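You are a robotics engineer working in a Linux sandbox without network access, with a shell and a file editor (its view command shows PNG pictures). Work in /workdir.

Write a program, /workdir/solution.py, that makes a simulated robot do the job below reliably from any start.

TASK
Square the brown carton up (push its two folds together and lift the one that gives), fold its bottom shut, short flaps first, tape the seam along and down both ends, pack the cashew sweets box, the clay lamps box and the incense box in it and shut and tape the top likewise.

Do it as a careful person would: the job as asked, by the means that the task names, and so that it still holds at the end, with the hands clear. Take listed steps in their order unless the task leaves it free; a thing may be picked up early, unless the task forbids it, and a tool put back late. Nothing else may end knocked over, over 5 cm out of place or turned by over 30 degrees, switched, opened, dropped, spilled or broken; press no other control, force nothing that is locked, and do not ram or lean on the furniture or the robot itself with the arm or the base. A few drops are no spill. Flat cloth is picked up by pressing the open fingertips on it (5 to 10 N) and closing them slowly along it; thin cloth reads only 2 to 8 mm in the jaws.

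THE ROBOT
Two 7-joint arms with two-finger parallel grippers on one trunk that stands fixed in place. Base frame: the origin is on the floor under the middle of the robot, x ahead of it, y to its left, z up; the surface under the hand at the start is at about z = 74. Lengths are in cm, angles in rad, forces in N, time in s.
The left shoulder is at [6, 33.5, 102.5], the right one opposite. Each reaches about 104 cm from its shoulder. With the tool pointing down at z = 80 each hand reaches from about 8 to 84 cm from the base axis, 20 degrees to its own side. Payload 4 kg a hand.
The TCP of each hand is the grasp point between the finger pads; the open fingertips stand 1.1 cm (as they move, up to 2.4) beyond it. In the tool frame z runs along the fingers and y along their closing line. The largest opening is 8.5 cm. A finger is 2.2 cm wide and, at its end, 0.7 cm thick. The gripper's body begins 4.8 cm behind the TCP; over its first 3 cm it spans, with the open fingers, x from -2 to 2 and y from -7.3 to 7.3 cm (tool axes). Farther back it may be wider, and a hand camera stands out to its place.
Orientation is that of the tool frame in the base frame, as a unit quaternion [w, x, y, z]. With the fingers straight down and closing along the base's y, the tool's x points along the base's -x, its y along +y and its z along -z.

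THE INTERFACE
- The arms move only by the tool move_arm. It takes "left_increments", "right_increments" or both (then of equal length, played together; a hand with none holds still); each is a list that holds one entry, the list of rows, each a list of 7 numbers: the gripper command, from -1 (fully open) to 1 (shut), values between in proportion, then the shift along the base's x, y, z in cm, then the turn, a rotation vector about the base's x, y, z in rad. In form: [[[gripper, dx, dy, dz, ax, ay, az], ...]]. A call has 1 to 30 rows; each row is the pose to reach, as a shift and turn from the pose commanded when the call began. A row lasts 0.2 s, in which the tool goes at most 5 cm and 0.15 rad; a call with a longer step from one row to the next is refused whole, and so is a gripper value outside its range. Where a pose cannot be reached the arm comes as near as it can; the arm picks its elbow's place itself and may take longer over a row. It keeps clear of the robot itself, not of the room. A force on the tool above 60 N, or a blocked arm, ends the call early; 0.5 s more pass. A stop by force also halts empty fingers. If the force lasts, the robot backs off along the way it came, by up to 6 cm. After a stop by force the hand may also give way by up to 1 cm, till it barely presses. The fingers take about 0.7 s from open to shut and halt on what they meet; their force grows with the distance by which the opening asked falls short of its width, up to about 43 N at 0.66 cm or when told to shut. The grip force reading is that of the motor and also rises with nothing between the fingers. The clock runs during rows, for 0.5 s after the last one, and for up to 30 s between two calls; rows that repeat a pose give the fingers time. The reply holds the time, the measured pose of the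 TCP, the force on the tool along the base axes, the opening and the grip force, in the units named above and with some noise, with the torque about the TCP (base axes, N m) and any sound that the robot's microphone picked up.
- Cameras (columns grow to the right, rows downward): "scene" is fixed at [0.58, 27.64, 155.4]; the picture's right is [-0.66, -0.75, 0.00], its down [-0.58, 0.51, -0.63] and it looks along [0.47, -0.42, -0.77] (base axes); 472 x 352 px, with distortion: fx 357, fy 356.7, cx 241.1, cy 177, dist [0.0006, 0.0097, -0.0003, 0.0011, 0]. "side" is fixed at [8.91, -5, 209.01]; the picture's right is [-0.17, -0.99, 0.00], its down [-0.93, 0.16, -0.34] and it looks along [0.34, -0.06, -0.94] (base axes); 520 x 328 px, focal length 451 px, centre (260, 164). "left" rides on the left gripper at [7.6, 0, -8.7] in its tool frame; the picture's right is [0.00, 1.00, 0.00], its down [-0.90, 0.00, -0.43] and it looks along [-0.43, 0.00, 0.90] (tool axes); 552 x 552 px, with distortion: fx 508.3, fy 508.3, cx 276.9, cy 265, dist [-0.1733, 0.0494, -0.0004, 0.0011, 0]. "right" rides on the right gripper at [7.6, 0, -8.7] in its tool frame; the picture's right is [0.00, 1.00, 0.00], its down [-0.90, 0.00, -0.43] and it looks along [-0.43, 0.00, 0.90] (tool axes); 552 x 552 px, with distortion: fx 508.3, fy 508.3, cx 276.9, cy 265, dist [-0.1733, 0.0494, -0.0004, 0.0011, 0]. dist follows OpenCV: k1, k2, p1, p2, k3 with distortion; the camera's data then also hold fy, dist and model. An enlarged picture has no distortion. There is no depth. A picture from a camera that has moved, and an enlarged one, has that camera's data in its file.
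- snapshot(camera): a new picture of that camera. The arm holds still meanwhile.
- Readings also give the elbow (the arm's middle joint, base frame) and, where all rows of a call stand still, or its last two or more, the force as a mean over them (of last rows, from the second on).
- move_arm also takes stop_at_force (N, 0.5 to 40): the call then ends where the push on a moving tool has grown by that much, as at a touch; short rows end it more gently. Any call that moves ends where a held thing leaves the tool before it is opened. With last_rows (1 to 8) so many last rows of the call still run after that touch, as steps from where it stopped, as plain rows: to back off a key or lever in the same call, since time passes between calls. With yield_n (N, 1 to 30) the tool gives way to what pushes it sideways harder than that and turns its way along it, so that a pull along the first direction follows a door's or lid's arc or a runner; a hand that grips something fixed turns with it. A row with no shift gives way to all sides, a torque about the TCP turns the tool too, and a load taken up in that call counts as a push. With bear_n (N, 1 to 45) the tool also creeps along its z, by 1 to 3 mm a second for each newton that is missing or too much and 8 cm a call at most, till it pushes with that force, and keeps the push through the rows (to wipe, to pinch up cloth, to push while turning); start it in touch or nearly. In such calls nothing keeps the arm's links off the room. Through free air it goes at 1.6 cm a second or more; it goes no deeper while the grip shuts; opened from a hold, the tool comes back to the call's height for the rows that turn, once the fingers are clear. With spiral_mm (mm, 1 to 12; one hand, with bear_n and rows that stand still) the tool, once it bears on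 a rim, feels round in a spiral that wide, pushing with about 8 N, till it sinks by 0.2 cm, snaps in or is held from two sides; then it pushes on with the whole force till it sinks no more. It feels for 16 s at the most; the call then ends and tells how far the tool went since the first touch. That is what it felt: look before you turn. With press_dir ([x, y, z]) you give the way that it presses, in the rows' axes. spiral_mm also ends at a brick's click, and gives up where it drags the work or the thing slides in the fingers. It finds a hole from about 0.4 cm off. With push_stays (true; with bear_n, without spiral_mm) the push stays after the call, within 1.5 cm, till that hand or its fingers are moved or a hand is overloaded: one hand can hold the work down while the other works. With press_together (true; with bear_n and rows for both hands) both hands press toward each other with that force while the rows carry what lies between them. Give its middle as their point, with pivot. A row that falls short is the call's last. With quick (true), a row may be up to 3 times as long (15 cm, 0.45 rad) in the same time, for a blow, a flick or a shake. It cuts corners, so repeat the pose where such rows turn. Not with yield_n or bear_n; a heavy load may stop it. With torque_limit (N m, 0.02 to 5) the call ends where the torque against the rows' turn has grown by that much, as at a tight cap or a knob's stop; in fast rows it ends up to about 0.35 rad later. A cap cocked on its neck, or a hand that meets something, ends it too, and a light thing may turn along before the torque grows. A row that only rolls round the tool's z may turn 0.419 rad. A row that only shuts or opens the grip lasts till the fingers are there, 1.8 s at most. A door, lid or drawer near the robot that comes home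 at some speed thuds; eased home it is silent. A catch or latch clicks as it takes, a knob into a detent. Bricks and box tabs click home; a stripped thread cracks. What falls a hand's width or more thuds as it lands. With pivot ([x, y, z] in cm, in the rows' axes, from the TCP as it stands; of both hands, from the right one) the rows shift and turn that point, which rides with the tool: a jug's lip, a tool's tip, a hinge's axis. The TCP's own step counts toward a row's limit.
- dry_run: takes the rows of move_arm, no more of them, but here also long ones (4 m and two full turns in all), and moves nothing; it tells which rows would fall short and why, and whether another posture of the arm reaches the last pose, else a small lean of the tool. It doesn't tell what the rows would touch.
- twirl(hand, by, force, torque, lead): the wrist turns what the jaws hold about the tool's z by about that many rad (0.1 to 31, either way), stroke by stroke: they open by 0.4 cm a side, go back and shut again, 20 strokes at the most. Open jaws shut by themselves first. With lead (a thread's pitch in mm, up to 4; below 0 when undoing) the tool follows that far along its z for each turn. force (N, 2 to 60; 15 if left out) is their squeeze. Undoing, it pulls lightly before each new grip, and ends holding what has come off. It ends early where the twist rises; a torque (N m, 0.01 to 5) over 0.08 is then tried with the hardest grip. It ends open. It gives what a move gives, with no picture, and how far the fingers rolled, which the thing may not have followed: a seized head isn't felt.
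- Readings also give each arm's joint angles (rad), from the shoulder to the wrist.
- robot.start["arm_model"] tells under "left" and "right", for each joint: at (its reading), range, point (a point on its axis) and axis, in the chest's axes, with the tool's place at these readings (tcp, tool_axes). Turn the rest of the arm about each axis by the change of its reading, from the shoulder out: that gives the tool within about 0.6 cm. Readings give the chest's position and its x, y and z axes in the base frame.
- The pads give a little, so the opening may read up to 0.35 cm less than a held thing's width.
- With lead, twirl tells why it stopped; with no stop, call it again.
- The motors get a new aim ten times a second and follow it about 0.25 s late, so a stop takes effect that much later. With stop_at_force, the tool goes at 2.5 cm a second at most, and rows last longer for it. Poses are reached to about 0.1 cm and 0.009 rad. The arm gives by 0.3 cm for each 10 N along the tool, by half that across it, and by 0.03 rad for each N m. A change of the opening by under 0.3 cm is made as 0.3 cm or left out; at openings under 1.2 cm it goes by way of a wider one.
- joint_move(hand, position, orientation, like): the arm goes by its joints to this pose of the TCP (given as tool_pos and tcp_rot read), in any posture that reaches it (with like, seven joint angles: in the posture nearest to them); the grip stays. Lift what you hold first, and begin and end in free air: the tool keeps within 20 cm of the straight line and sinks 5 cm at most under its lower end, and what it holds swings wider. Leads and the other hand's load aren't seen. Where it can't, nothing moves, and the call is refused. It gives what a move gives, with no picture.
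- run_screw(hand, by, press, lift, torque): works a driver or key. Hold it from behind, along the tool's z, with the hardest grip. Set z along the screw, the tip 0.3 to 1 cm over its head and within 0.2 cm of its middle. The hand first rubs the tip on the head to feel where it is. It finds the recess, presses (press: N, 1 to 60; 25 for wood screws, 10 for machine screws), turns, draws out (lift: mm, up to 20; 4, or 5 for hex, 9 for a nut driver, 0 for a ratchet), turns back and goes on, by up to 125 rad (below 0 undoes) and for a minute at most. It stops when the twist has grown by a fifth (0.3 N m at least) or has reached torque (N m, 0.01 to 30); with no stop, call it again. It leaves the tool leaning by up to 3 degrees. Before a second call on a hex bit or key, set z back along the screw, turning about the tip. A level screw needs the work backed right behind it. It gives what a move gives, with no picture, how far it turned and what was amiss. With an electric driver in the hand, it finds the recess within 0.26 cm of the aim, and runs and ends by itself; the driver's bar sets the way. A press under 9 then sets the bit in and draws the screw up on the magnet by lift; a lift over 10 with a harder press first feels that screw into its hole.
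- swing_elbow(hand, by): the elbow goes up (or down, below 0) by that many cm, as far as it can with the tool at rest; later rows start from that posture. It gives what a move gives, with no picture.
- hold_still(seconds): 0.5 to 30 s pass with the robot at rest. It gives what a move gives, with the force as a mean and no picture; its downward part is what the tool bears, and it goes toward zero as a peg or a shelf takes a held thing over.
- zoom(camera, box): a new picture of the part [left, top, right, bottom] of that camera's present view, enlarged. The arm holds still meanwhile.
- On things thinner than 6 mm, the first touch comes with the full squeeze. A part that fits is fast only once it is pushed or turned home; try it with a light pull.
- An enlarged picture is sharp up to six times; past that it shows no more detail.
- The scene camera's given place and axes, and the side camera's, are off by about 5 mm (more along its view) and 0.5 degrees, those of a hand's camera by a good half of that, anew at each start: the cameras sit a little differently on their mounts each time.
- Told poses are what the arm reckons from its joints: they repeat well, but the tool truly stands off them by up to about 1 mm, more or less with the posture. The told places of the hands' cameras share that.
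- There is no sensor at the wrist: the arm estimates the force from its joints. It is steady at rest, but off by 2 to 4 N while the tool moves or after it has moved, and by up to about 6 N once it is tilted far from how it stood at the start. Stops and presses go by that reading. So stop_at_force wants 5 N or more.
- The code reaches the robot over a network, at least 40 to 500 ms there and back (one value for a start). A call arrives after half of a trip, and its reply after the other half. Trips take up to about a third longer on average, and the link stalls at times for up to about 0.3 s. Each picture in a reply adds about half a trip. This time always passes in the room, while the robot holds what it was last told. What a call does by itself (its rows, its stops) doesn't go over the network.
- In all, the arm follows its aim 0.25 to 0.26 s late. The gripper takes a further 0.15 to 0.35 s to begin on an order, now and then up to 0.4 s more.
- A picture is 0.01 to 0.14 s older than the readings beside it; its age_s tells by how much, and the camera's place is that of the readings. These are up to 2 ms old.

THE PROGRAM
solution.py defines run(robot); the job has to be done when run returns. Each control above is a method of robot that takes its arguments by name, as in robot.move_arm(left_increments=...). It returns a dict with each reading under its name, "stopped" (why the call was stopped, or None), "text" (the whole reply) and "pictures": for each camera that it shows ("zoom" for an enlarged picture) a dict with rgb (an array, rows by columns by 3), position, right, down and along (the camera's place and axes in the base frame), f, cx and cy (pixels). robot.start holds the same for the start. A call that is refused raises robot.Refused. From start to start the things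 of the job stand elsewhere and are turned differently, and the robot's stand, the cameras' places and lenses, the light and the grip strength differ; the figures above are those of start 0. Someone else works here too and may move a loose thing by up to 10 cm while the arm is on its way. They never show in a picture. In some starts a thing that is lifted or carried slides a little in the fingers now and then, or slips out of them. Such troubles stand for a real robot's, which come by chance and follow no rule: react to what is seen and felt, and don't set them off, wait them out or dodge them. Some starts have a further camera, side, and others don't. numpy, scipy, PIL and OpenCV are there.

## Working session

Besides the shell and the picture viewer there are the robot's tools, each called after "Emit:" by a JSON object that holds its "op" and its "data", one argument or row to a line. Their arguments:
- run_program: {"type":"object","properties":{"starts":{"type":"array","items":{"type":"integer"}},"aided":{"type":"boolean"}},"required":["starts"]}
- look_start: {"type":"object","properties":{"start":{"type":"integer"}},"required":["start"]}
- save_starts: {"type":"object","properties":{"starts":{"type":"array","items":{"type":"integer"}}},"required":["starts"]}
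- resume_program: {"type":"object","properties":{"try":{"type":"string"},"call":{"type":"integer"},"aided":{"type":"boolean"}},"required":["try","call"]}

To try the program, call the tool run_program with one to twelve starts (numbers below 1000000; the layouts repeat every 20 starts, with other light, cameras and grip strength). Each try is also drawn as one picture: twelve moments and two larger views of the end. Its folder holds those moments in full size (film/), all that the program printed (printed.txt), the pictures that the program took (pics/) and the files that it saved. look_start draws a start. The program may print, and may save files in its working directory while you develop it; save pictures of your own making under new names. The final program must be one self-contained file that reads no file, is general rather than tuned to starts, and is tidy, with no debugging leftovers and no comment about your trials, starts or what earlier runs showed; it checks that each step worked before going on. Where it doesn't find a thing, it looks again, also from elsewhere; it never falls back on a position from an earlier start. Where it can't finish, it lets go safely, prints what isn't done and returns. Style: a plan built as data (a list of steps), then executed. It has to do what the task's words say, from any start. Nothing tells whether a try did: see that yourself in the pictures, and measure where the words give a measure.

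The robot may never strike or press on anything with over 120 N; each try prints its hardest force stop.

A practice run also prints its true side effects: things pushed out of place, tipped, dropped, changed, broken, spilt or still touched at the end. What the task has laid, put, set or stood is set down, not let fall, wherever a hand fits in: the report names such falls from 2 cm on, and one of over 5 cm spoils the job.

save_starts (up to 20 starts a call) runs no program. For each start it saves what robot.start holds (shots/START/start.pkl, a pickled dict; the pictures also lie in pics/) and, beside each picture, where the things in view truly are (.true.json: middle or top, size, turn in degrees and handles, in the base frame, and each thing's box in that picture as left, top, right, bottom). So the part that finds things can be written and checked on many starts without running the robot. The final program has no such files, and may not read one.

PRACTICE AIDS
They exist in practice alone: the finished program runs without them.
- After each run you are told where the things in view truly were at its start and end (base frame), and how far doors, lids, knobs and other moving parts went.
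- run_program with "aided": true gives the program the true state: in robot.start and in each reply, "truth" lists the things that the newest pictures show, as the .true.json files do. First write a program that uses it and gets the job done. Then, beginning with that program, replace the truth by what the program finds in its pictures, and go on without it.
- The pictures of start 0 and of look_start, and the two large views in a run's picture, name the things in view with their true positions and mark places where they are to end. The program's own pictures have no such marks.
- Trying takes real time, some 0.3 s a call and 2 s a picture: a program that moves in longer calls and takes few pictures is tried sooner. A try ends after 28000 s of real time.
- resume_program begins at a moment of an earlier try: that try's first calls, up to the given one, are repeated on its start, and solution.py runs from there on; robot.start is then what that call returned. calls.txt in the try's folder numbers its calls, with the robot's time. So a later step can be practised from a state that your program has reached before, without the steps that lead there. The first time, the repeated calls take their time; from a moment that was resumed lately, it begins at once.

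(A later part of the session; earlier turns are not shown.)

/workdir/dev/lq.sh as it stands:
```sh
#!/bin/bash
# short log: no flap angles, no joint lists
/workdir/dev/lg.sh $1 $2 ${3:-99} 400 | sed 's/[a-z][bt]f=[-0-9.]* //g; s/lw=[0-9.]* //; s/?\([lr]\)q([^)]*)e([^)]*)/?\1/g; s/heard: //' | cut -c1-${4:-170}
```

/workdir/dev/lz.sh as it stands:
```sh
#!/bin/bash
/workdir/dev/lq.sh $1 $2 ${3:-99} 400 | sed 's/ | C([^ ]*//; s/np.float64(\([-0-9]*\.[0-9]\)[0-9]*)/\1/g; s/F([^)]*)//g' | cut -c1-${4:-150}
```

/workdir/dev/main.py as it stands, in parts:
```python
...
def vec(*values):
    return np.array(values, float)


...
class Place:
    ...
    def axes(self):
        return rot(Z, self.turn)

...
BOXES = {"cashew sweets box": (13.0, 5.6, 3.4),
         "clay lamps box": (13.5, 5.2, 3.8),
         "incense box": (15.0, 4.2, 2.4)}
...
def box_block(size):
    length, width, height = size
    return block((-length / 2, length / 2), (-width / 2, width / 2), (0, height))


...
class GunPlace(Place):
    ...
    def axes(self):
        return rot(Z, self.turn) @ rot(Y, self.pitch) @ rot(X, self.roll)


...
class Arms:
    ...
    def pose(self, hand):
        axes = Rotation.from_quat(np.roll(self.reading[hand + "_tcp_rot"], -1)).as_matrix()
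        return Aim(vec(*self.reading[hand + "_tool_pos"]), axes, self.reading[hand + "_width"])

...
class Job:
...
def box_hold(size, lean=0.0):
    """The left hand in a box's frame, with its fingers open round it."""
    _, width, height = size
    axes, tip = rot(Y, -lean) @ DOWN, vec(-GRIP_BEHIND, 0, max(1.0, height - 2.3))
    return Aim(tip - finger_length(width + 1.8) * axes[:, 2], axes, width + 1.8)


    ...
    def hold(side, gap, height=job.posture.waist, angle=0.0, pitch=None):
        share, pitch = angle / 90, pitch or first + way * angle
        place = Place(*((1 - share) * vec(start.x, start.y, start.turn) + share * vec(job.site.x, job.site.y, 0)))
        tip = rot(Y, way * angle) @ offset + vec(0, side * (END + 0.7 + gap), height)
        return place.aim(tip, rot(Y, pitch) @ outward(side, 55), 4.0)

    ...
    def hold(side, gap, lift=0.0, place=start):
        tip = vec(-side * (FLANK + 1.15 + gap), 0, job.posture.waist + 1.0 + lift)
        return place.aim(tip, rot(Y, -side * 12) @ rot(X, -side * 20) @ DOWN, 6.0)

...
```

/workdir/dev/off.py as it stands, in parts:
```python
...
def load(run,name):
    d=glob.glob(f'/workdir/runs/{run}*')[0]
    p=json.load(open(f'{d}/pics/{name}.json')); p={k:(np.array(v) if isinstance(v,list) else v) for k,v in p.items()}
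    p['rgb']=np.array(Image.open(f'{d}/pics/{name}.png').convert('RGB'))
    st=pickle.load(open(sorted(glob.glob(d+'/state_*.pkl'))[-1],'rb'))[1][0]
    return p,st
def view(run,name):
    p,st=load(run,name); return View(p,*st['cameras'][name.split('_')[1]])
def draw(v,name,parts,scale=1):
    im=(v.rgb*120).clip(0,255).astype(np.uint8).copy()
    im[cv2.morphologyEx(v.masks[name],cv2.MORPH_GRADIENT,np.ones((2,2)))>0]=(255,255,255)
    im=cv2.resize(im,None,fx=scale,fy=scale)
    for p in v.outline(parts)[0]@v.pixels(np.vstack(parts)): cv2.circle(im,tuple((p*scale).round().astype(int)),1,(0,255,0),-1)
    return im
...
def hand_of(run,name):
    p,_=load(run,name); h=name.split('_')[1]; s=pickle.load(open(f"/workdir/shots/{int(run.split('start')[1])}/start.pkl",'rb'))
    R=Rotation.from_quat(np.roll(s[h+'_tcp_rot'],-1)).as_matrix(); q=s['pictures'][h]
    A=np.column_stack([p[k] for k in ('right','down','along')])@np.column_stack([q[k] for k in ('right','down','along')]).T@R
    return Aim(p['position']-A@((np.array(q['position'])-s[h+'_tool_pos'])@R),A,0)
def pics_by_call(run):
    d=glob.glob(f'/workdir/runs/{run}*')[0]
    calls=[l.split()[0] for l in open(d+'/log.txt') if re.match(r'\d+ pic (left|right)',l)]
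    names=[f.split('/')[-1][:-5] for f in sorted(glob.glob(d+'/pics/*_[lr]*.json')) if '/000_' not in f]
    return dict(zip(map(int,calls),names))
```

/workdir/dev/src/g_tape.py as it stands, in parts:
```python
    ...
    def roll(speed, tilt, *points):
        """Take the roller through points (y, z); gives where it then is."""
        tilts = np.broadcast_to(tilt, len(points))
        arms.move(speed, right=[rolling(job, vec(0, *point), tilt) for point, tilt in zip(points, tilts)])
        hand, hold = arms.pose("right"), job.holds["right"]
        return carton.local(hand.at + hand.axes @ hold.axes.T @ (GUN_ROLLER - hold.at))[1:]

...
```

Emit:
{"op": "run_program", "data": {
  "starts": [32,39,23,24,31,37],
  "aided": true
}}

```text
start 32: the program ran to its end; ended at 579 s after 298 calls; force stops 0; side effects: gift carton back bottom is still touched; gift carton front bottom is still touched; picture: runs/051_start32/film.png
truly, at the start (base frame, cm): brown carton middle [44.8, -1.4, 74.2], turned -71.0 degrees; cashew sweets box middle [50.5, 36.5, 75.7], turned 152.0 degrees; brown carton inside top [40.6, -2.8, 82.8], turned -71.0 degrees; clay lamps box middle [44.7, 22.1, 75.9], turned 115.0 degrees; incense box middle [64.7, 21.0, 75.2], turned -79.0 degrees; brown carton left wall middle [43.7, 1.9, 74.9], turned to 2.0 degrees (shut 90.0, open 0.0); brown carton back wall middle [50.4, -17.5, 75.2], turned to 178.0 degrees (shut 90.0, open 0.0); brown carton front bottom flap middle [36.0, -4.4, 74.2], turned to 0.0 degrees (shut 90.0, open 0.0); brown carton left bottom flap middle [35.2, -1.0, 74.9], turned to 0.0 degrees (shut 90.0, open 0.0); brown carton back bottom flap middle [41.5, -20.5, 75.2], turned to 0.0 degrees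 (shut 90.0, open 0.0); brown carton front top flap middle [53.7, 1.7, 74.2], turned to 0.0 degrees (shut 90.0, open 0.0); brown carton left top flap middle [52.2, 4.9, 74.9], turned to 0.0 degrees (shut 90.0, open 0.0); brown carton back top flap middle [59.2, -14.4, 75.2], turned to 0.0 degrees (shut 90.0, open 0.0); carton leaflet middle [82.5, -14.6, 87.3], turned -75.0 degrees
truly, at the end (base frame, cm): brown carton middle [14.6, -8.1, 79.3], turned -180.0 degrees; cashew sweets box middle [46.2, -16.8, 75.7], turned 179.0 degrees; brown carton inside top [14.5, 0.5, 74.8], turned -180.0 degrees; clay lamps box middle [68.7, 35.3, 75.9], turned 180.0 degrees; incense box middle [65.8, 44.4, 75.2], turned 0.0 degrees; brown carton back top flap middle [14.4, 9.3, 88.6], turned to -1.0 degrees (shut 90.0, open 0.0); brown carton front top flap middle [14.6, -8.1, 88.7], turned to 0.2 degrees (shut 90.0, open 0.0); brown carton right top flap middle [3.8, 0.5, 88.0], turned to 19.1 degrees (shut 90.0, open 0.0); brown carton left top flap middle [24.3, 0.6, 87.5], turned to 34.4 degrees (shut 90.0, open 0.0); brown carton back wall middle [14.4, 9.2, 79.2], turned to 90.2 degrees (shut 90.0, open 0.0); brown carton right wall middle [2.3, 0.5, 79.3], turned to 89.8 degrees (shut 90.0, open 0.0); brown carton left wall middle [26.7, 0.6, 79.2], turned to 89.8 degrees (shut 90.0, open 0.0); brown carton back bottom flap middle [14.5, 4.9, 74.2], turned to 89.8 degrees (shut 90.0, open 0.0); brown carton right bottom flap middle [6.6, 0.5, 74.6], turned to 89.7 degrees (shut 90.0, open 0.0); brown carton left bottom flap middle [22.4, 0.6, 74.6], turned to 89.7 degrees (shut 90.0, open 0.0); brown carton front bottom flap middle [14.6, -3.8, 74.2], turned to 89.8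 degrees (shut 90.0, open 0.0)
truly, parts that move: brown carton left wall turns from 90 (shut) to 0 (open) degrees: 2 at the start, 2 to 134.3 on the way, 89.8 at the end; brown carton back wall turns from 90 (shut) to 0 (open) degrees: 178 at the start, 45.7 to 178 on the way, 90.2 at the end; brown carton front bottom flap turns from 90 (shut) to 0 (open) degrees: 0 at the start, -0.7 to 90.3 on the way, 89.8 at the end; brown carton left bottom flap turns from 90 (shut) to 0 (open) degrees: 0 at the start, 0 to 90 on the way, 89.7 at the end; brown carton back bottom flap turns from 90 (shut) to 0 (open) degrees: 0 at the start, -1.4 to 90.3 on the way, 89.8 at the end; brown carton front top flap turns from 90 (shut) to 0 (open) degrees: 0 at the start, -1.4 to 7.2 on the way, 0.2 at the end; brown carton left top flap turns from 90 (shut) to 0 (open) degrees: 0 at the start, 0 to 34.5 on the way, 34.4 at the end; brown carton back top flap turns from 90 (shut) to 0 (open) degrees: 0 at the start, -1 to 2.6 on the way, -1 at the end
take the tape gun for the bottom: the tape gun slipped out of the fingers
pack the cashew sweets box: the cashew sweets box slipped out of the fingers
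pack the cashew sweets box: the cashew sweets box is not between the fingers
pack the cashew sweets box: the cashew sweets box does not go down into the carton
pack the cashew sweets box: the cashew sweets box does not go down into the carton
pack the cashew sweets box: it found no way there; nothing moved
FAILED step 14 pack the cashew sweets box at call 297, 578.3 s

start 39: the program ran to its end; ended at 673 s after 335 calls; force stops 0; side effects: none; picture: runs/051_start39/film.png
truly, at the start (base frame, cm): brown carton middle [39.3, -16.3, 74.2], turned -118.0 degrees; cashew sweets box middle [25.4, 13.4, 75.7], turned -33.0 degrees; brown carton inside top [35.3, -14.2, 82.8], turned -118.0 degrees; clay lamps box middle [37.4, 17.6, 75.9], turned -96.0 degrees; incense box middle [50.4, 8.5, 75.2], turned -42.0 degrees; brown carton back top flap middle [39.4, -35.7, 75.2], turned to 0.0 degrees (shut 90.0, open 0.0); carton leaflet middle [70.9, -24.7, 87.3], turned -95.0 degrees; brown carton front top flap middle [47.5, -20.8, 74.2], turned to 0.0 degrees (shut 90.0, open 0.0); brown carton left top flap middle [48.8, -17.5, 74.9], turned to 0.0 degrees (shut 90.0, open 0.0); brown carton back wall middle [31.1, -31.2, 75.2], turned to 178.0 degrees (shut 90.0, open 0.0); red tape gun middle [38.9, -55.6, 76.9], turned 10.0 degrees; brown carton left wall middle [40.9, -13.2, 74.9], turned to 2.0 degrees (shut 90.0, open 0.0); brown carton back bottom flap middle [22.9, -26.7, 75.2], turned to 0.0 degrees (shut 90.0, open 0.0); brown carton front bottom flap middle [31.0, -11.8, 74.2], turned to 0.0 degrees (shut 90.0, open 0.0); brown carton left bottom flap middle [33.0, -8.9, 74.9], turned to 0.0 degrees (shut 90.0, open 0.0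)
truly, at the end (base frame, cm): brown carton middle [47.0, -10.1, 79.2], turned -90.0 degrees; cashew sweets box middle [38.1, -19.0, 76.4], turned 0.0 degrees; brown carton inside top [38.3, -10.0, 74.8], turned -90.0 degrees; clay lamps box middle [38.3, -5.5, 76.6], turned 0.0 degrees; incense box middle [58.7, 18.9, 75.2], turned -89.0 degrees; brown carton right top flap middle [38.2, -22.3, 88.2], turned to -0.0 degrees (shut 90.0, open 0.0); brown carton left top flap middle [38.3, 2.1, 88.2], turned to 0.0 degrees (shut 90.0, open 0.0); brown carton front top flap middle [47.0, -10.1, 88.6], turned to 0.3 degrees (shut 90.0, open 0.0); brown carton right wall middle [38.2, -22.3, 79.2], turned to 89.6 degrees (shut 90.0, open 0.0); carton leaflet middle [70.9, -24.7, 87.3], turned -95.0 degrees
truly, parts that move: brown carton back top flap turns from 90 (shut) to 0 (open) degrees: 0 at the start, 0 to 3.3 on the way, 0.7 at the end; brown carton front top flap turns from 90 (shut) to 0 (open) degrees: 0 at the start, -1.1 to 5 on the way, 0.3 at the end; brown carton left top flap turns from 90 (shut) to 0 (open) degrees: 0 at the start, 0 to 0 on the way, 0 at the end; brown carton back wall turns from 90 (shut) to 0 (open) degrees: 178 at the start, 45.4 to 178 on the way, 90.4 at the end; brown carton left wall turns from 90 (shut) to 0 (open) degrees: 2 at the start, 2 to 134.6 on the way, 89.6 at the end; brown carton back bottom flap turns from 90 (shut) to 0 (open) degrees: 0 at the start, -1.4 to 90.3 on the way, 90.1 at the end; brown carton front bottom flap turns from 90 (shut) to 0 (open) degrees: 0 at the start, 0 to 90.3 on the way, 90.1 at the end; brown carton left bottom flap turns from 90 (shut) to 0 (open) degrees: 0 at the start, 0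 to 90 on the way, 89.9 at the end
pack the incense box: the incense box has turned in the fingers
pack the incense box: the incense box has turned in the fingers
pack the incense box: the incense box has turned in the fingers
pack the incense box: the incense box has turned in the fingers
pack the incense box: the incense box has turned in the fingers
FAILED step 17 pack the incense box at call 335, 672.8 s

start 23: the program ran to its end; ended at 785 s after 355 calls; force stops 0; side effects: none; picture: runs/051_start23/film.png
truly, at the start (base frame, cm): brown carton middle [45.3, -13.4, 74.2], turned -116.0 degrees; cashew sweets box middle [30.7, 21.1, 75.7], turned 53.0 degrees; brown carton inside top [41.3, -11.4, 82.8], turned -116.0 degrees; clay lamps box middle [42.5, 15.7, 75.9], turned -79.0 degrees; incense box middle [60.7, 7.0, 75.2], turned -154.0 degrees; brown carton back top flap middle [46.2, -32.8, 75.2], turned to 0.0 degrees (shut 90.0, open 0.0); brown carton back wall middle [37.8, -28.6, 75.2], turned to 178.0 degrees (shut 90.0, open 0.0); brown carton front top flap middle [53.7, -17.5, 74.2], turned to 0.0 degrees (shut 90.0, open 0.0); brown carton left top flap middle [54.9, -14.2, 74.9], turned to 0.0 degrees (shut 90.0, open 0.0); brown carton left wall middle [46.8, -10.2, 74.9], turned to 2.0 degrees (shut 90.0, open 0.0); brown carton back bottom flap middle [29.4, -24.5, 75.2], turned to 0.0 degrees (shut 90.0, open 0.0); brown carton front bottom flap middle [36.9, -9.3, 74.2], turned to 0.0 degrees (shut 90.0, open 0.0); brown carton right bottom flap middle [28.2, -27.8, 74.5], turned to -0.0 degrees (shut 90.0, open 0.0); carton leaflet middle [77.3, -27.8, 87.3], turned -79.0 degrees; brown carton left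 bottom flap middle [38.7, -6.3, 74.9], turned to 0.0 degrees (shut 90.0, open 0.0); red tape gun middle [43.9, -55.6, 76.9], turned 10.0 degrees
truly, at the end (base frame, cm): brown carton middle [52.1, -10.7, 79.2], turned -93.0 degrees; cashew sweets box middle [42.8, -19.0, 76.4], turned -2.0 degrees; brown carton inside top [43.4, -10.3, 74.8], turned -93.0 degrees; clay lamps box middle [43.5, -5.4, 76.6], turned -3.0 degrees; incense box middle [43.2, -11.9, 75.7], turned 178.0 degrees; brown carton right top flap middle [43.0, -18.1, 83.9], turned to 89.9 degrees (shut 90.0, open 0.0); brown carton left top flap middle [43.8, -2.4, 83.9], turned to 89.9 degrees (shut 90.0, open 0.0); brown carton right wall middle [42.8, -22.4, 79.2], turned to 89.8 degrees (shut 90.0, open 0.0); brown carton left wall middle [44.0, 1.9, 79.2], turned to 89.8 degrees (shut 90.0, open 0.0); red tape gun middle [44.3, -55.5, 76.9], turned 11.0 degrees; brown carton back top flap middle [39.0, -10.1, 84.3], turned to 90.2 degrees (shut 90.0, open 0.0); brown carton front top flap middle [47.8, -10.5, 84.3], turned to 90.2 degrees (shut 90.0, open 0.0); brown carton left bottom flap middle [43.8, -2.4, 74.5], turned to 89.7 degrees (shut 90.0, open 0.0); brown carton back wall middle [34.7, -9.9, 79.2], turned to 90.2 degrees (shut 90.0, open 0.0); brown carton back bottom flap middle [39.0, -10.1, 74.2], turned to 90.0 degrees (shut 90.0, open 0.0); brown carton front bottom flap middle [47.8, -10.5, 74.2], turned to 90.0 degrees (shut 90.0, open 0.0)
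truly, parts that move: brown carton back top flap turns from 90 (shut) to 0 (open) degrees: 0 at the start, 0 to 90.3 on the way, 90.2 at the end; brown carton back wall turns from 90 (shut) to 0 (open) degrees: 178 at the start, 45.9 to 178 on the way, 90.2 at the end; brown carton front top flap turns from 90 (shut) to 0 (open) degrees: 0 at the start, -1.3 to 90.3 on the way, 90.2 at the end; brown carton left top flap turns from 90 (shut) to 0 (open) degrees: 0 at the start, 0 to 90 on the way, 89.9 at the end; brown carton left wall turns from 90 (shut) to 0 (open) degrees: 2 at the start, 2 to 134.1 on the way, 89.8 at the end; brown carton back bottom flap turns from 90 (shut) to 0 (open) degrees: 0 at the start, -1.4 to 90.3 on the way, 90 at the end; brown carton front bottom flap turns from 90 (shut) to 0 (open) degrees: 0 at the start, -2.6 to 90.3 on the way, 90 at the end; brown carton right bottom flap turns from 90 (shut) to 0 (open) degrees: -0 at the start, -0 to 99 on the way, 89.7 at the end
clear the work site: the fingers met something above the incense box
done to step 24, call 355, 784.6 s

start 24: the program ran to its end; ended at 669 s after 329 calls; force stops 0; side effects: none; picture: runs/051_start24/film.png
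truly, at the start (base frame, cm): brown carton middle [46.4, -15.9, 74.2], turned -7.0 degrees; cashew sweets box middle [39.9, 23.5, 75.7], turned -108.0 degrees; brown carton inside top [45.8, -20.3, 82.8], turned -7.0 degrees; clay lamps box middle [51.5, 13.5, 75.9], turned 64.0 degrees; incense box middle [71.3, 14.9, 75.2], turned -1.0 degrees; brown carton front bottom flap middle [45.2, -25.2, 74.2], turned to 0.0 degrees (shut 90.0, open 0.0); brown carton left bottom flap middle [41.8, -24.4, 74.9], turned to 0.0 degrees (shut 90.0, open 0.0); brown carton left wall middle [42.9, -15.5, 74.9], turned to 2.0 degrees (shut 90.0, open 0.0); brown carton back bottom flap middle [62.1, -27.3, 75.2], turned to 0.0 degrees (shut 90.0, open 0.0); brown carton back wall middle [63.2, -18.0, 75.2], turned to 178.0 degrees (shut 90.0, open 0.0); brown carton left top flap middle [44.0, -6.5, 74.9], turned to 0.0 degrees (shut 90.0, open 0.0); brown carton front top flap middle [47.5, -6.6, 74.2], turned to 0.0 degrees (shut 90.0, open 0.0); brown carton right bottom flap middle [65.6, -27.3, 74.5], turned to -0.0 degrees (shut 90.0, open 0.0); brown carton back top flap middle [64.4, -8.6, 75.2], turned to 0.0 degrees (shut 90.0, open 0.0); red tape gun middle [53.9, -55.6, 76.9], turned 10.0 degrees; carton leaflet middle [86.8, -31.1, 87.3], turned -91.0 degrees
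truly, at the end (base frame, cm): brown carton middle [55.1, -9.9, 79.2], turned -90.0 degrees; cashew sweets box middle [46.4, -18.8, 76.4], turned -1.0 degrees; brown carton inside top [46.5, -9.9, 74.8], turned -90.0 degrees; clay lamps box middle [46.4, -5.5, 76.6], turned 0.0 degrees; incense box middle [72.8, 14.7, 75.2], turned -2.0 degrees; brown carton right top flap middle [46.4, -22.2, 88.2], turned to -0.0 degrees (shut 90.0, open 0.0); brown carton left top flap middle [46.5, 2.2, 88.2], turned to 0.2 degrees (shut 90.0, open 0.0); brown carton front top flap middle [55.1, -9.9, 88.6], turned to 1.1 degrees (shut 90.0, open 0.0); brown carton right wall middle [46.4, -22.2, 79.2], turned to 89.6 degrees (shut 90.0, open 0.0); brown carton back top flap middle [37.8, -10.0, 88.6], turned to 1.0 degrees (shut 90.0, open 0.0)
truly, parts that move: brown carton front bottom flap turns from 90 (shut) to 0 (open) degrees: 0 at the start, -3.8 to 90.3 on the way, 90.1 at the end; brown carton left bottom flap turns from 90 (shut) to 0 (open) degrees: 0 at the start, 0 to 94.6 on the way, 89.9 at the end; brown carton left wall turns from 90 (shut) to 0 (open) degrees: 2 at the start, 2 to 133.9 on the way, 89.6 at the end; brown carton back bottom flap turns from 90 (shut) to 0 (open) degrees: 0 at the start, -1.5 to 90.3 on the way, 90.1 at the end; brown carton back wall turns from 90 (shut) to 0 (open) degrees: 178 at the start, 46.1 to 178 on the way, 90.4 at the end; brown carton left top flap turns from 90 (shut) to 0 (open) degrees: 0 at the start, 0 to 0.3 on the way, 0.2 at the end; brown carton front top flap turns from 90 (shut) to 0 (open) degrees: 0 at the start, -1.1 to 1.4 on the way, 1.1 at the end; brown carton right bottom flap turns from 90 (shut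) to 0 (open) degrees: -0 at the start, -0.1 to 98.9 on the way, 89.9 at the end
pack the incense box: the incense box has turned in the fingers
pack the incense box: the incense box has turned in the fingers
pack the incense box: the incense box has turned in the fingers
pack the incense box: the incense box does not go down into the carton
pack the incense box: the incense box does not go down into the carton
FAILED step 17 pack the incense box at call 329, 668.6 s

start 31: the program ran to its end; ended at 658 s after 334 calls; force stops 0; side effects: none; picture: runs/051_start31/film.png
truly, at the start (base frame, cm): brown carton middle [41.5, -21.5, 74.2], turned -90.0 degrees; cashew sweets box middle [34.1, 9.2, 75.7], turned -104.0 degrees; brown carton inside top [37.0, -21.5, 82.8], turned -90.0 degrees; clay lamps box middle [41.2, -5.3, 75.9], turned 8.0 degrees; incense box middle [50.1, 12.5, 75.2], turned 137.0 degrees; brown carton back wall middle [41.5, -38.5, 75.2], turned to 178.0 degrees (shut 90.0, open 0.0); brown carton back top flap middle [50.9, -38.5, 75.2], turned to 0.0 degrees (shut 90.0, open 0.0); brown carton right wall middle [41.5, -42.0, 74.5], turned to 2.0 degrees (shut 90.0, open 0.0); brown carton back bottom flap middle [32.1, -38.5, 75.2], turned to 0.0 degrees (shut 90.0, open 0.0); brown carton right top flap middle [50.5, -42.0, 74.5], turned to -0.0 degrees (shut 90.0, open 0.0); brown carton right bottom flap middle [32.5, -42.0, 74.5], turned to -0.0 degrees (shut 90.0, open 0.0); brown carton left wall middle [41.5, -18.0, 74.9], turned to 2.0 degrees (shut 90.0, open 0.0); brown carton front top flap middle [50.9, -21.5, 74.2], turned to 0.0 degrees (shut 90.0, open 0.0); brown carton front bottom flap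 middle [32.1, -21.5, 74.2], turned to 0.0 degrees (shut 90.0, open 0.0); brown carton left top flap middle [50.5, -18.0, 74.9], turned to 0.0 degrees (shut 90.0, open 0.0); brown carton left bottom flap middle [32.5, -18.0, 74.9], turned to 0.0 degrees (shut 90.0, open 0.0)
truly, at the end (base frame, cm): brown carton middle [52.2, -10.1, 79.2], turned -90.0 degrees; cashew sweets box middle [43.2, -18.9, 76.4], turned 0.0 degrees; brown carton inside top [43.5, -10.1, 74.8], turned -90.0 degrees; clay lamps box middle [43.4, -5.6, 76.6], turned 0.0 degrees; incense box middle [50.3, 20.4, 75.2], turned -180.0 degrees; brown carton right top flap middle [43.5, -22.3, 88.2], turned to 0.0 degrees (shut 90.0, open 0.0); brown carton left top flap middle [43.5, 2.1, 88.2], turned to -0.0 degrees (shut 90.0, open 0.0); brown carton front top flap middle [52.1, -10.1, 88.6], turned to 1.2 degrees (shut 90.0, open 0.0); brown carton right wall middle [43.4, -22.3, 79.2], turned to 89.7 degrees (shut 90.0, open 0.0); brown carton back top flap middle [34.8, -10.1, 88.6], turned to 0.8 degrees (shut 90.0, open 0.0)
truly, parts that move: brown carton back wall turns from 90 (shut) to 0 (open) degrees: 178 at the start, 46 to 178 on the way, 90.3 at the end; brown carton back top flap turns from 90 (shut) to 0 (open) degrees: 0 at the start, 0 to 2.6 on the way, 0.8 at the end; brown carton right wall turns from 90 (shut) to 0 (open) degrees: 2 at the start, 2 to 134 on the way, 89.7 at the end; brown carton back bottom flap turns from 90 (shut) to 0 (open) degrees: 0 at the start, -1.4 to 90.3 on the way, 90.2 at the end; brown carton right top flap turns from 90 (shut) to 0 (open) degrees: -0 at the start, -0 to -0 on the way, 0 at the end; brown carton right bottom flap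 turns from 90 (shut) to 0 (open) degrees: -0 at the start, -0 to 98.5 on the way, 89.9 at the end; brown carton left wall turns from 90 (shut) to 0 (open) degrees: 2 at the start, 2 to 134 on the way, 89.7 at the end; brown carton front top flap turns from 90 (shut) to 0 (open) degrees: 0 at the start, -1.1 to 1.3 on the way, 1.2 at the end
clear the work site: the clay lamps box slipped out of the fingers
pack the incense box: the incense box has turned in the fingers
pack the incense box: the incense box has turned in the fingers
pack the incense box: the incense box has turned in the fingers
pack the incense box: the incense box has turned in the fingers
pack the incense box: the incense box has turned in the fingers
FAILED step 17 pack the incense box at call 334, 658.1 s

start 37: the program ran to its end; ended at 685 s after 342 calls; force stops 0; side effects: none; picture: runs/051_start37/film.png
truly, at the start (base frame, cm): brown carton middle [49.0, -5.1, 74.2], turned -75.0 degrees; cashew sweets box middle [41.8, 17.8, 75.7], turned 112.0 degrees; brown carton inside top [44.7, -6.3, 82.8], turned -75.0 degrees; clay lamps box middle [54.8, 19.9, 75.9], turned -116.0 degrees; incense box middle [67.8, 20.6, 75.2], turned -56.0 degrees; brown carton back bottom flap middle [44.4, -24.0, 75.2], turned to 0.0 degrees (shut 90.0, open 0.0); brown carton front bottom flap middle [39.9, -7.6, 74.2], turned to 0.0 degrees (shut 90.0, open 0.0); brown carton left bottom flap middle [39.4, -4.1, 74.9], turned to 0.0 degrees (shut 90.0, open 0.0); brown carton back wall middle [53.4, -21.5, 75.2], turned to 178.0 degrees (shut 90.0, open 0.0); brown carton left wall middle [48.1, -1.7, 74.9], turned to 2.0 degrees (shut 90.0, open 0.0); brown carton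 right bottom flap middle [45.7, -27.3, 74.5], turned to -0.0 degrees (shut 90.0, open 0.0); brown carton right wall middle [54.4, -24.9, 74.5], turned to 2.0 degrees (shut 90.0, open 0.0); brown carton back top flap middle [62.5, -19.1, 75.2], turned to 0.0 degrees (shut 90.0, open 0.0); brown carton front top flap middle [58.1, -2.7, 74.2], turned to 0.0 degrees (shut 90.0, open 0.0); brown carton left top flap middle [56.8, 0.6, 74.9], turned to 0.0 degrees (shut 90.0, open 0.0); brown carton right top flap middle [63.0, -22.6, 74.5], turned to -0.0 degrees (shut 90.0, open 0.0)
truly, at the end (base frame, cm): brown carton middle [55.3, -7.9, 79.2], turned -90.0 degrees; cashew sweets box middle [46.7, -16.7, 76.4], turned 180.0 degrees; brown carton inside top [46.6, -7.9, 74.8], turned -90.0 degrees; clay lamps box middle [46.5, -3.3, 76.6], turned -180.0 degrees; incense box middle [67.8, 19.7, 75.2], turned -90.0 degrees; brown carton right top flap middle [46.6, -20.1, 88.2], turned to -0.0 degrees (shut 90.0, open 0.0); brown carton left top flap middle [46.6, 4.2, 88.2], turned to -0.0 degrees (shut 90.0, open 0.0); brown carton front top flap middle [55.2, -7.9, 88.6], turned to 1.2 degrees (shut 90.0, open 0.0); brown carton back top flap middle [38.0, -8.0, 88.6], turned to 0.6 degrees (shut 90.0, open 0.0); brown carton right wall middle [46.6, -20.1, 79.2], turned to 89.5 degrees (shut 90.0, open 0.0)
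truly, parts that move: brown carton back bottom flap turns from 90 (shut) to 0 (open) degrees: 0 at the start, -1.5 to 90.3 on the way, 90.1 at the end; brown carton front bottom flap turns from 90 (shut) to 0 (open) degrees: 0 at the start, -3.4 to 90.3 on the way, 90.1 at the end; brown carton left bottom flap turns from 90 (shut) to 0 (open) degrees: 0 at the start, 0 to 95.1 on the way, 89.9 at the end; brown carton back wall turns from 90 (shut) to 0 (open) degrees: 178 at the start, 45.7 to 178 on the way, 90.5 at the end; brown carton left wall turns from 90 (shut) to 0 (open) degrees: 2 at the start, 2 to 134.3 on the way, 89.5 at the end; brown carton right bottom flap turns from 90 (shut) to 0 (open) degrees: -0 at the start, -0 to 98.6 on the way, 89.9 at the end; brown carton right wall turns from 90 (shut) to 0 (open) degrees: 2 at the start, 2 to 134.3 on the way, 89.5 at the end; brown carton back top flap turns from 90 (shut) to 0 (open) degrees: 0 at the start, 0 to 2.2 on the way, 0.6 at the end
turn the taped bottom straight: the right hand cannot reach
turn the taped bottom straight: the left hand cannot reach
pack the incense box: the incense box has turned in the fingers
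pack the incense box: the incense box has turned in the fingers
pack the incense box: the incense box has turned in the fingers
pack the incense box: the incense box slipped out of the fingers
pack the incense box: the incense box has turned in the fingers
FAILED step 17 pack the incense box at call 342, 684.9 s
```

```bash
cd /workdir/dev; ./lz.sh 051_start24 17 | cut -c1-130 | grep -E "seen see_hold|HELD|pack:|TOUCH" | head -40; for s in 39 31 37 23; do echo $s; ./lz.sh 051_start$s 17 17 | grep -E "seen see_hold" | head -4; done; ls ../runs/051_start24 | grep -i "fit.*ib" | tail -22 | tr '\n' ' ';  ls ../runs/051_start39 | grep -i "fit.*ib" | tail -8 | tr '\n' ' '; cat /tmp/h.py
```

```text
   seen see_hold True (-2.1,0.0,2.9) 0.1
   HELD ib (2.2,0.0,1.7) 0
238 478s pack:954 L(44.2,-11.8,98.3)w4.1
   seen see_hold True (-2.1,0.0,1.2) 12.3
   HELD ib (2.2,0.0,2.1) 1
242 487s set_down:900 L(69.2,15.0,77.3)w4.1 ! row 5 (left): TOUCH
   seen see_hold True (-2.1,0.0,2.9) -0.5
   HELD ib (2.2,0.0,1.8) 0
255 512s pack:954 L(44.1,-11.8,98.3)w4.1
   seen see_hold False (-2.1,0.0,2.9) 0.0
262 526s set_down:900 L(69.5,14.8,77.0)w4.1 ! row 7 (left): TOUCH
   seen see_hold True (-2.1,0.0,2.9) -0.1
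   HELD ib (2.1,0.0,1.6) 0
276 551s pack:954 L(44.1,-11.9,98.3)w4.1
   seen see_hold False (-2.1,0.0,2.9) 0.0
   seen see_hold True (-2.1,0.0,2.8) 0.1
   HELD ib (2.1,0.0,1.7) 0
297 593s pack:954 L(44.2,-11.8,98.3)w4.1
   seen see_hold True (-2.1,0.0,1.2) 11.8
299 594s pack:958 L(44.1,-11.8,95.6)w4.1
300 603s pack:959 L(44.2,-11.8,77.6)w4.1 ! row 24 (left): TOUCH
   HELD ib (2.1,0.0,2.1) 0
303 614s set_down:900 L(69.8,14.8,76.8)w4.1 ! row 6 (left): TOUCH
   seen see_hold True (-2.1,0.0,2.8) -0.1
   HELD ib (2.2,-0.0,1.6) 0
316 638s pack:954 L(44.1,-11.8,98.3)w4.1
   seen see_hold True (-2.1,0.0,1.2) 10.9
318 639s pack:958 L(44.1,-11.8,95.6)w4.1
319 648s pack:959 L(44.0,-11.8,77.5)w4.1 ! row 24 (left): TOUCH
   HELD ib (2.3,0.1,2.0) 0
322 659s set_down:900 L(70.2,14.9,76.7)w4.1 ! row 6 (left): TOUCH
39
   seen see_hold True (-2.2,0.0,2.9) -0.2
   seen see_hold False (-2.1,0.0,2.9) 0.0
   seen see_hold True (-2.2,0.0,3.0) -0.2
   seen see_hold False (-2.1,0.0,2.9) 0.0
31
   seen see_hold True (-2.1,0.0,2.9) -0.3
   seen see_hold False (-2.1,0.0,2.9) 0.0
   seen see_hold True (-2.0,0.0,2.8) -0.3
   seen see_hold False (-2.1,0.0,2.9) 0.0
37
   seen see_hold True (-2.1,0.0,2.8) -0.7
   seen see_hold False (-2.1,0.0,2.9) 0.0
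   seen see_hold True (-2.1,0.0,2.9) -0.4
   seen see_hold True (-2.1,0.0,0.2) 18.0
23
   seen see_hold True (-2.1,0.0,2.9) -0.1
   seen see_hold True (-2.1,0.0,1.5) 8.3
fit_236_ib100.jpg fit_239_ib60.jpg fit_239_ib70.jpg fit_250_ib47.jpg fit_253_ib100.jpg fit_256_ib58.jpg fit_256_ib70.jpg fit_269_ib50.jpg fit_271_ib47.jpg fit_274_ib100.jpg fit_277_ib46.jpg fit_277_ib67.jpg fit_292_ib48.jpg fit_295_ib100.jpg fit_298_ib58.jpg fit_298_ib72.jpg fit_309_ib50.jpg fit_311_ib47.jpg fit_314_ib100.jpg fit_317_ib59.jpg fit_317_ib71.jpg fit_328_ib50.jpg fit_302_ib59.jpg fit_310_ib55.jpg fit_315_ib47.jpg fit_318_ib100.jpg fit_323_ib31.jpg fit_323_ib47.jpg fit_331_ib50.jpg fit_331_ib55.jpg exec(open('/workdir/dev/off.py').read())
for run in ('043_start12','043_start2','043_start19','043_start5'):
    by=pics_by_call(run); L=open(f'/workdir/runs/{run}/log.txt').read().split('\n'); out=[]
    for k,l in enumerate(L):
        m=re.match(r'(\d+) pic left',l); f=m and re.match(r' +fit (.* box) \(([^)]*)\) ([\d.]+)',L[k+1])
        if f and f[2].count(',')==3:
            n=f[1]; v=view(run,by[int(m[1])]); pose=hand_of(run,by[int(m[1])])
            hold=box_hold(BOXES[n],np.degrees(np.arcsin(pose.axes[2,0])))
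            def shape(x): return [pose.at+(box_block(BOXES[n])-hold.at-x[:3])@(rot(Y,x[3])@hold.axes)@pose.axes.T]
            val,mt=best_fit([v],n,shape,[(0,0,0,p) for p in (0,-12,12)],(.2,.3,.2,6)); out.append(f'{m[1]}{n[:2]}:z{val[2]:.1f},p{val[3]:.0f},m{mt:.2f}')
    print(run,*out)
by=pics_by_call('043_start12')
for c in (214,222,230):
    v=view('043_start12',by[c]); n='cashew sweets box'
    print([best_fit([v],n,standing([box_block(s)+FLOOR*Z]),list(v.blobs(n,2.4,12,1.5)),PLACE_SPREAD) for s in ((13,5.6,3.4),(13,3.4,5.6))])
```

```bash
cd /workdir/dev; cat > /tmp/i.py <<'E'
exec(open('/workdir/dev/off.py').read())
ims=[]
for run,c in (('051_start24',239),('051_start39',323),('051_start24',236)):
    by=pics_by_call(run); n='incense box'
    v=view(run,by[c]); pose=hand_of(run,by[c]); hold=box_hold(BOXES[n])
    ims.append(draw(v,n,[pose.at+(box_block(BOXES[n])-hold.at-vec(0,0,.4*(c!=236)))@hold.axes@pose.axes.T]))
    ims.append(load(run,by[c])[0]['rgb'])
cv2.imwrite('/workdir/v/a.png',np.vstack([np.hstack(ims[::2]),np.hstack(ims[1::2])])[...,::-1])
E
python3 /tmp/i.py
```

```text
Traceback (most recent call last):
  File "/tmp/i.py", line 5, in <module>
    v=view(run,by[c]); pose=hand_of(run,by[c]); hold=box_hold(BOXES[n])
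                            ~~~~~~~^^^^^^^^^^^
  File "<string>", line 21, in hand_of
FileNotFoundError: [Errno 2] No such file or directory: '/workdir/shots/24/start.pkl'
```

View /workdir/v/a.png

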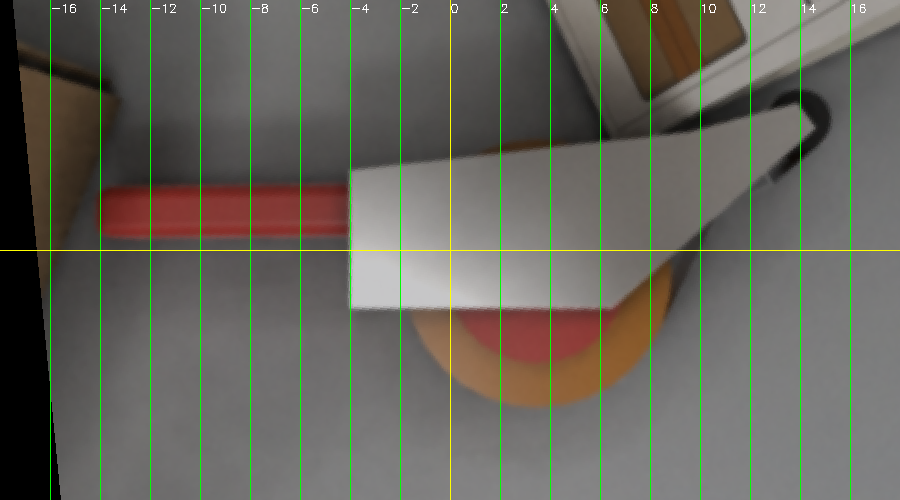

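```bash
cd /workdir/dev; python3 - <<'E'
import pickle,numpy as np
from scipy.spatial.transform import Rotation
for k in (0,3,7,12):
    s=pickle.load(open(f'/workdir/shots/{k}/start.pkl','rb')); h='left'
    R=Rotation.from_quat(np.roll(s[h+'_tcp_rot'],-1)).as_matrix(); q=s['pictures'][h]
    print(((np.array(q['position'])-s[h+'_tool_pos'])@R).round(2),(np.array(q['along'])@R).round(3),round(q['f']))
E
sed -i "s/{int(run.split('start')\[1\])}/{int(run.split('start')[1])%20}/" off.py; python3 /tmp/i.py
```

```text
[ 7.69 -0.02 -8.7 ] [-0.43  -0.     0.903] 508
[ 7.68 -0.04 -8.72] [-0.43   0.     0.903] 508
[ 7.72 -0.02 -8.67] [-0.431 -0.002  0.902] 508
[ 7.6  -0.02 -8.52] [-0.43  -0.     0.903] 508
```

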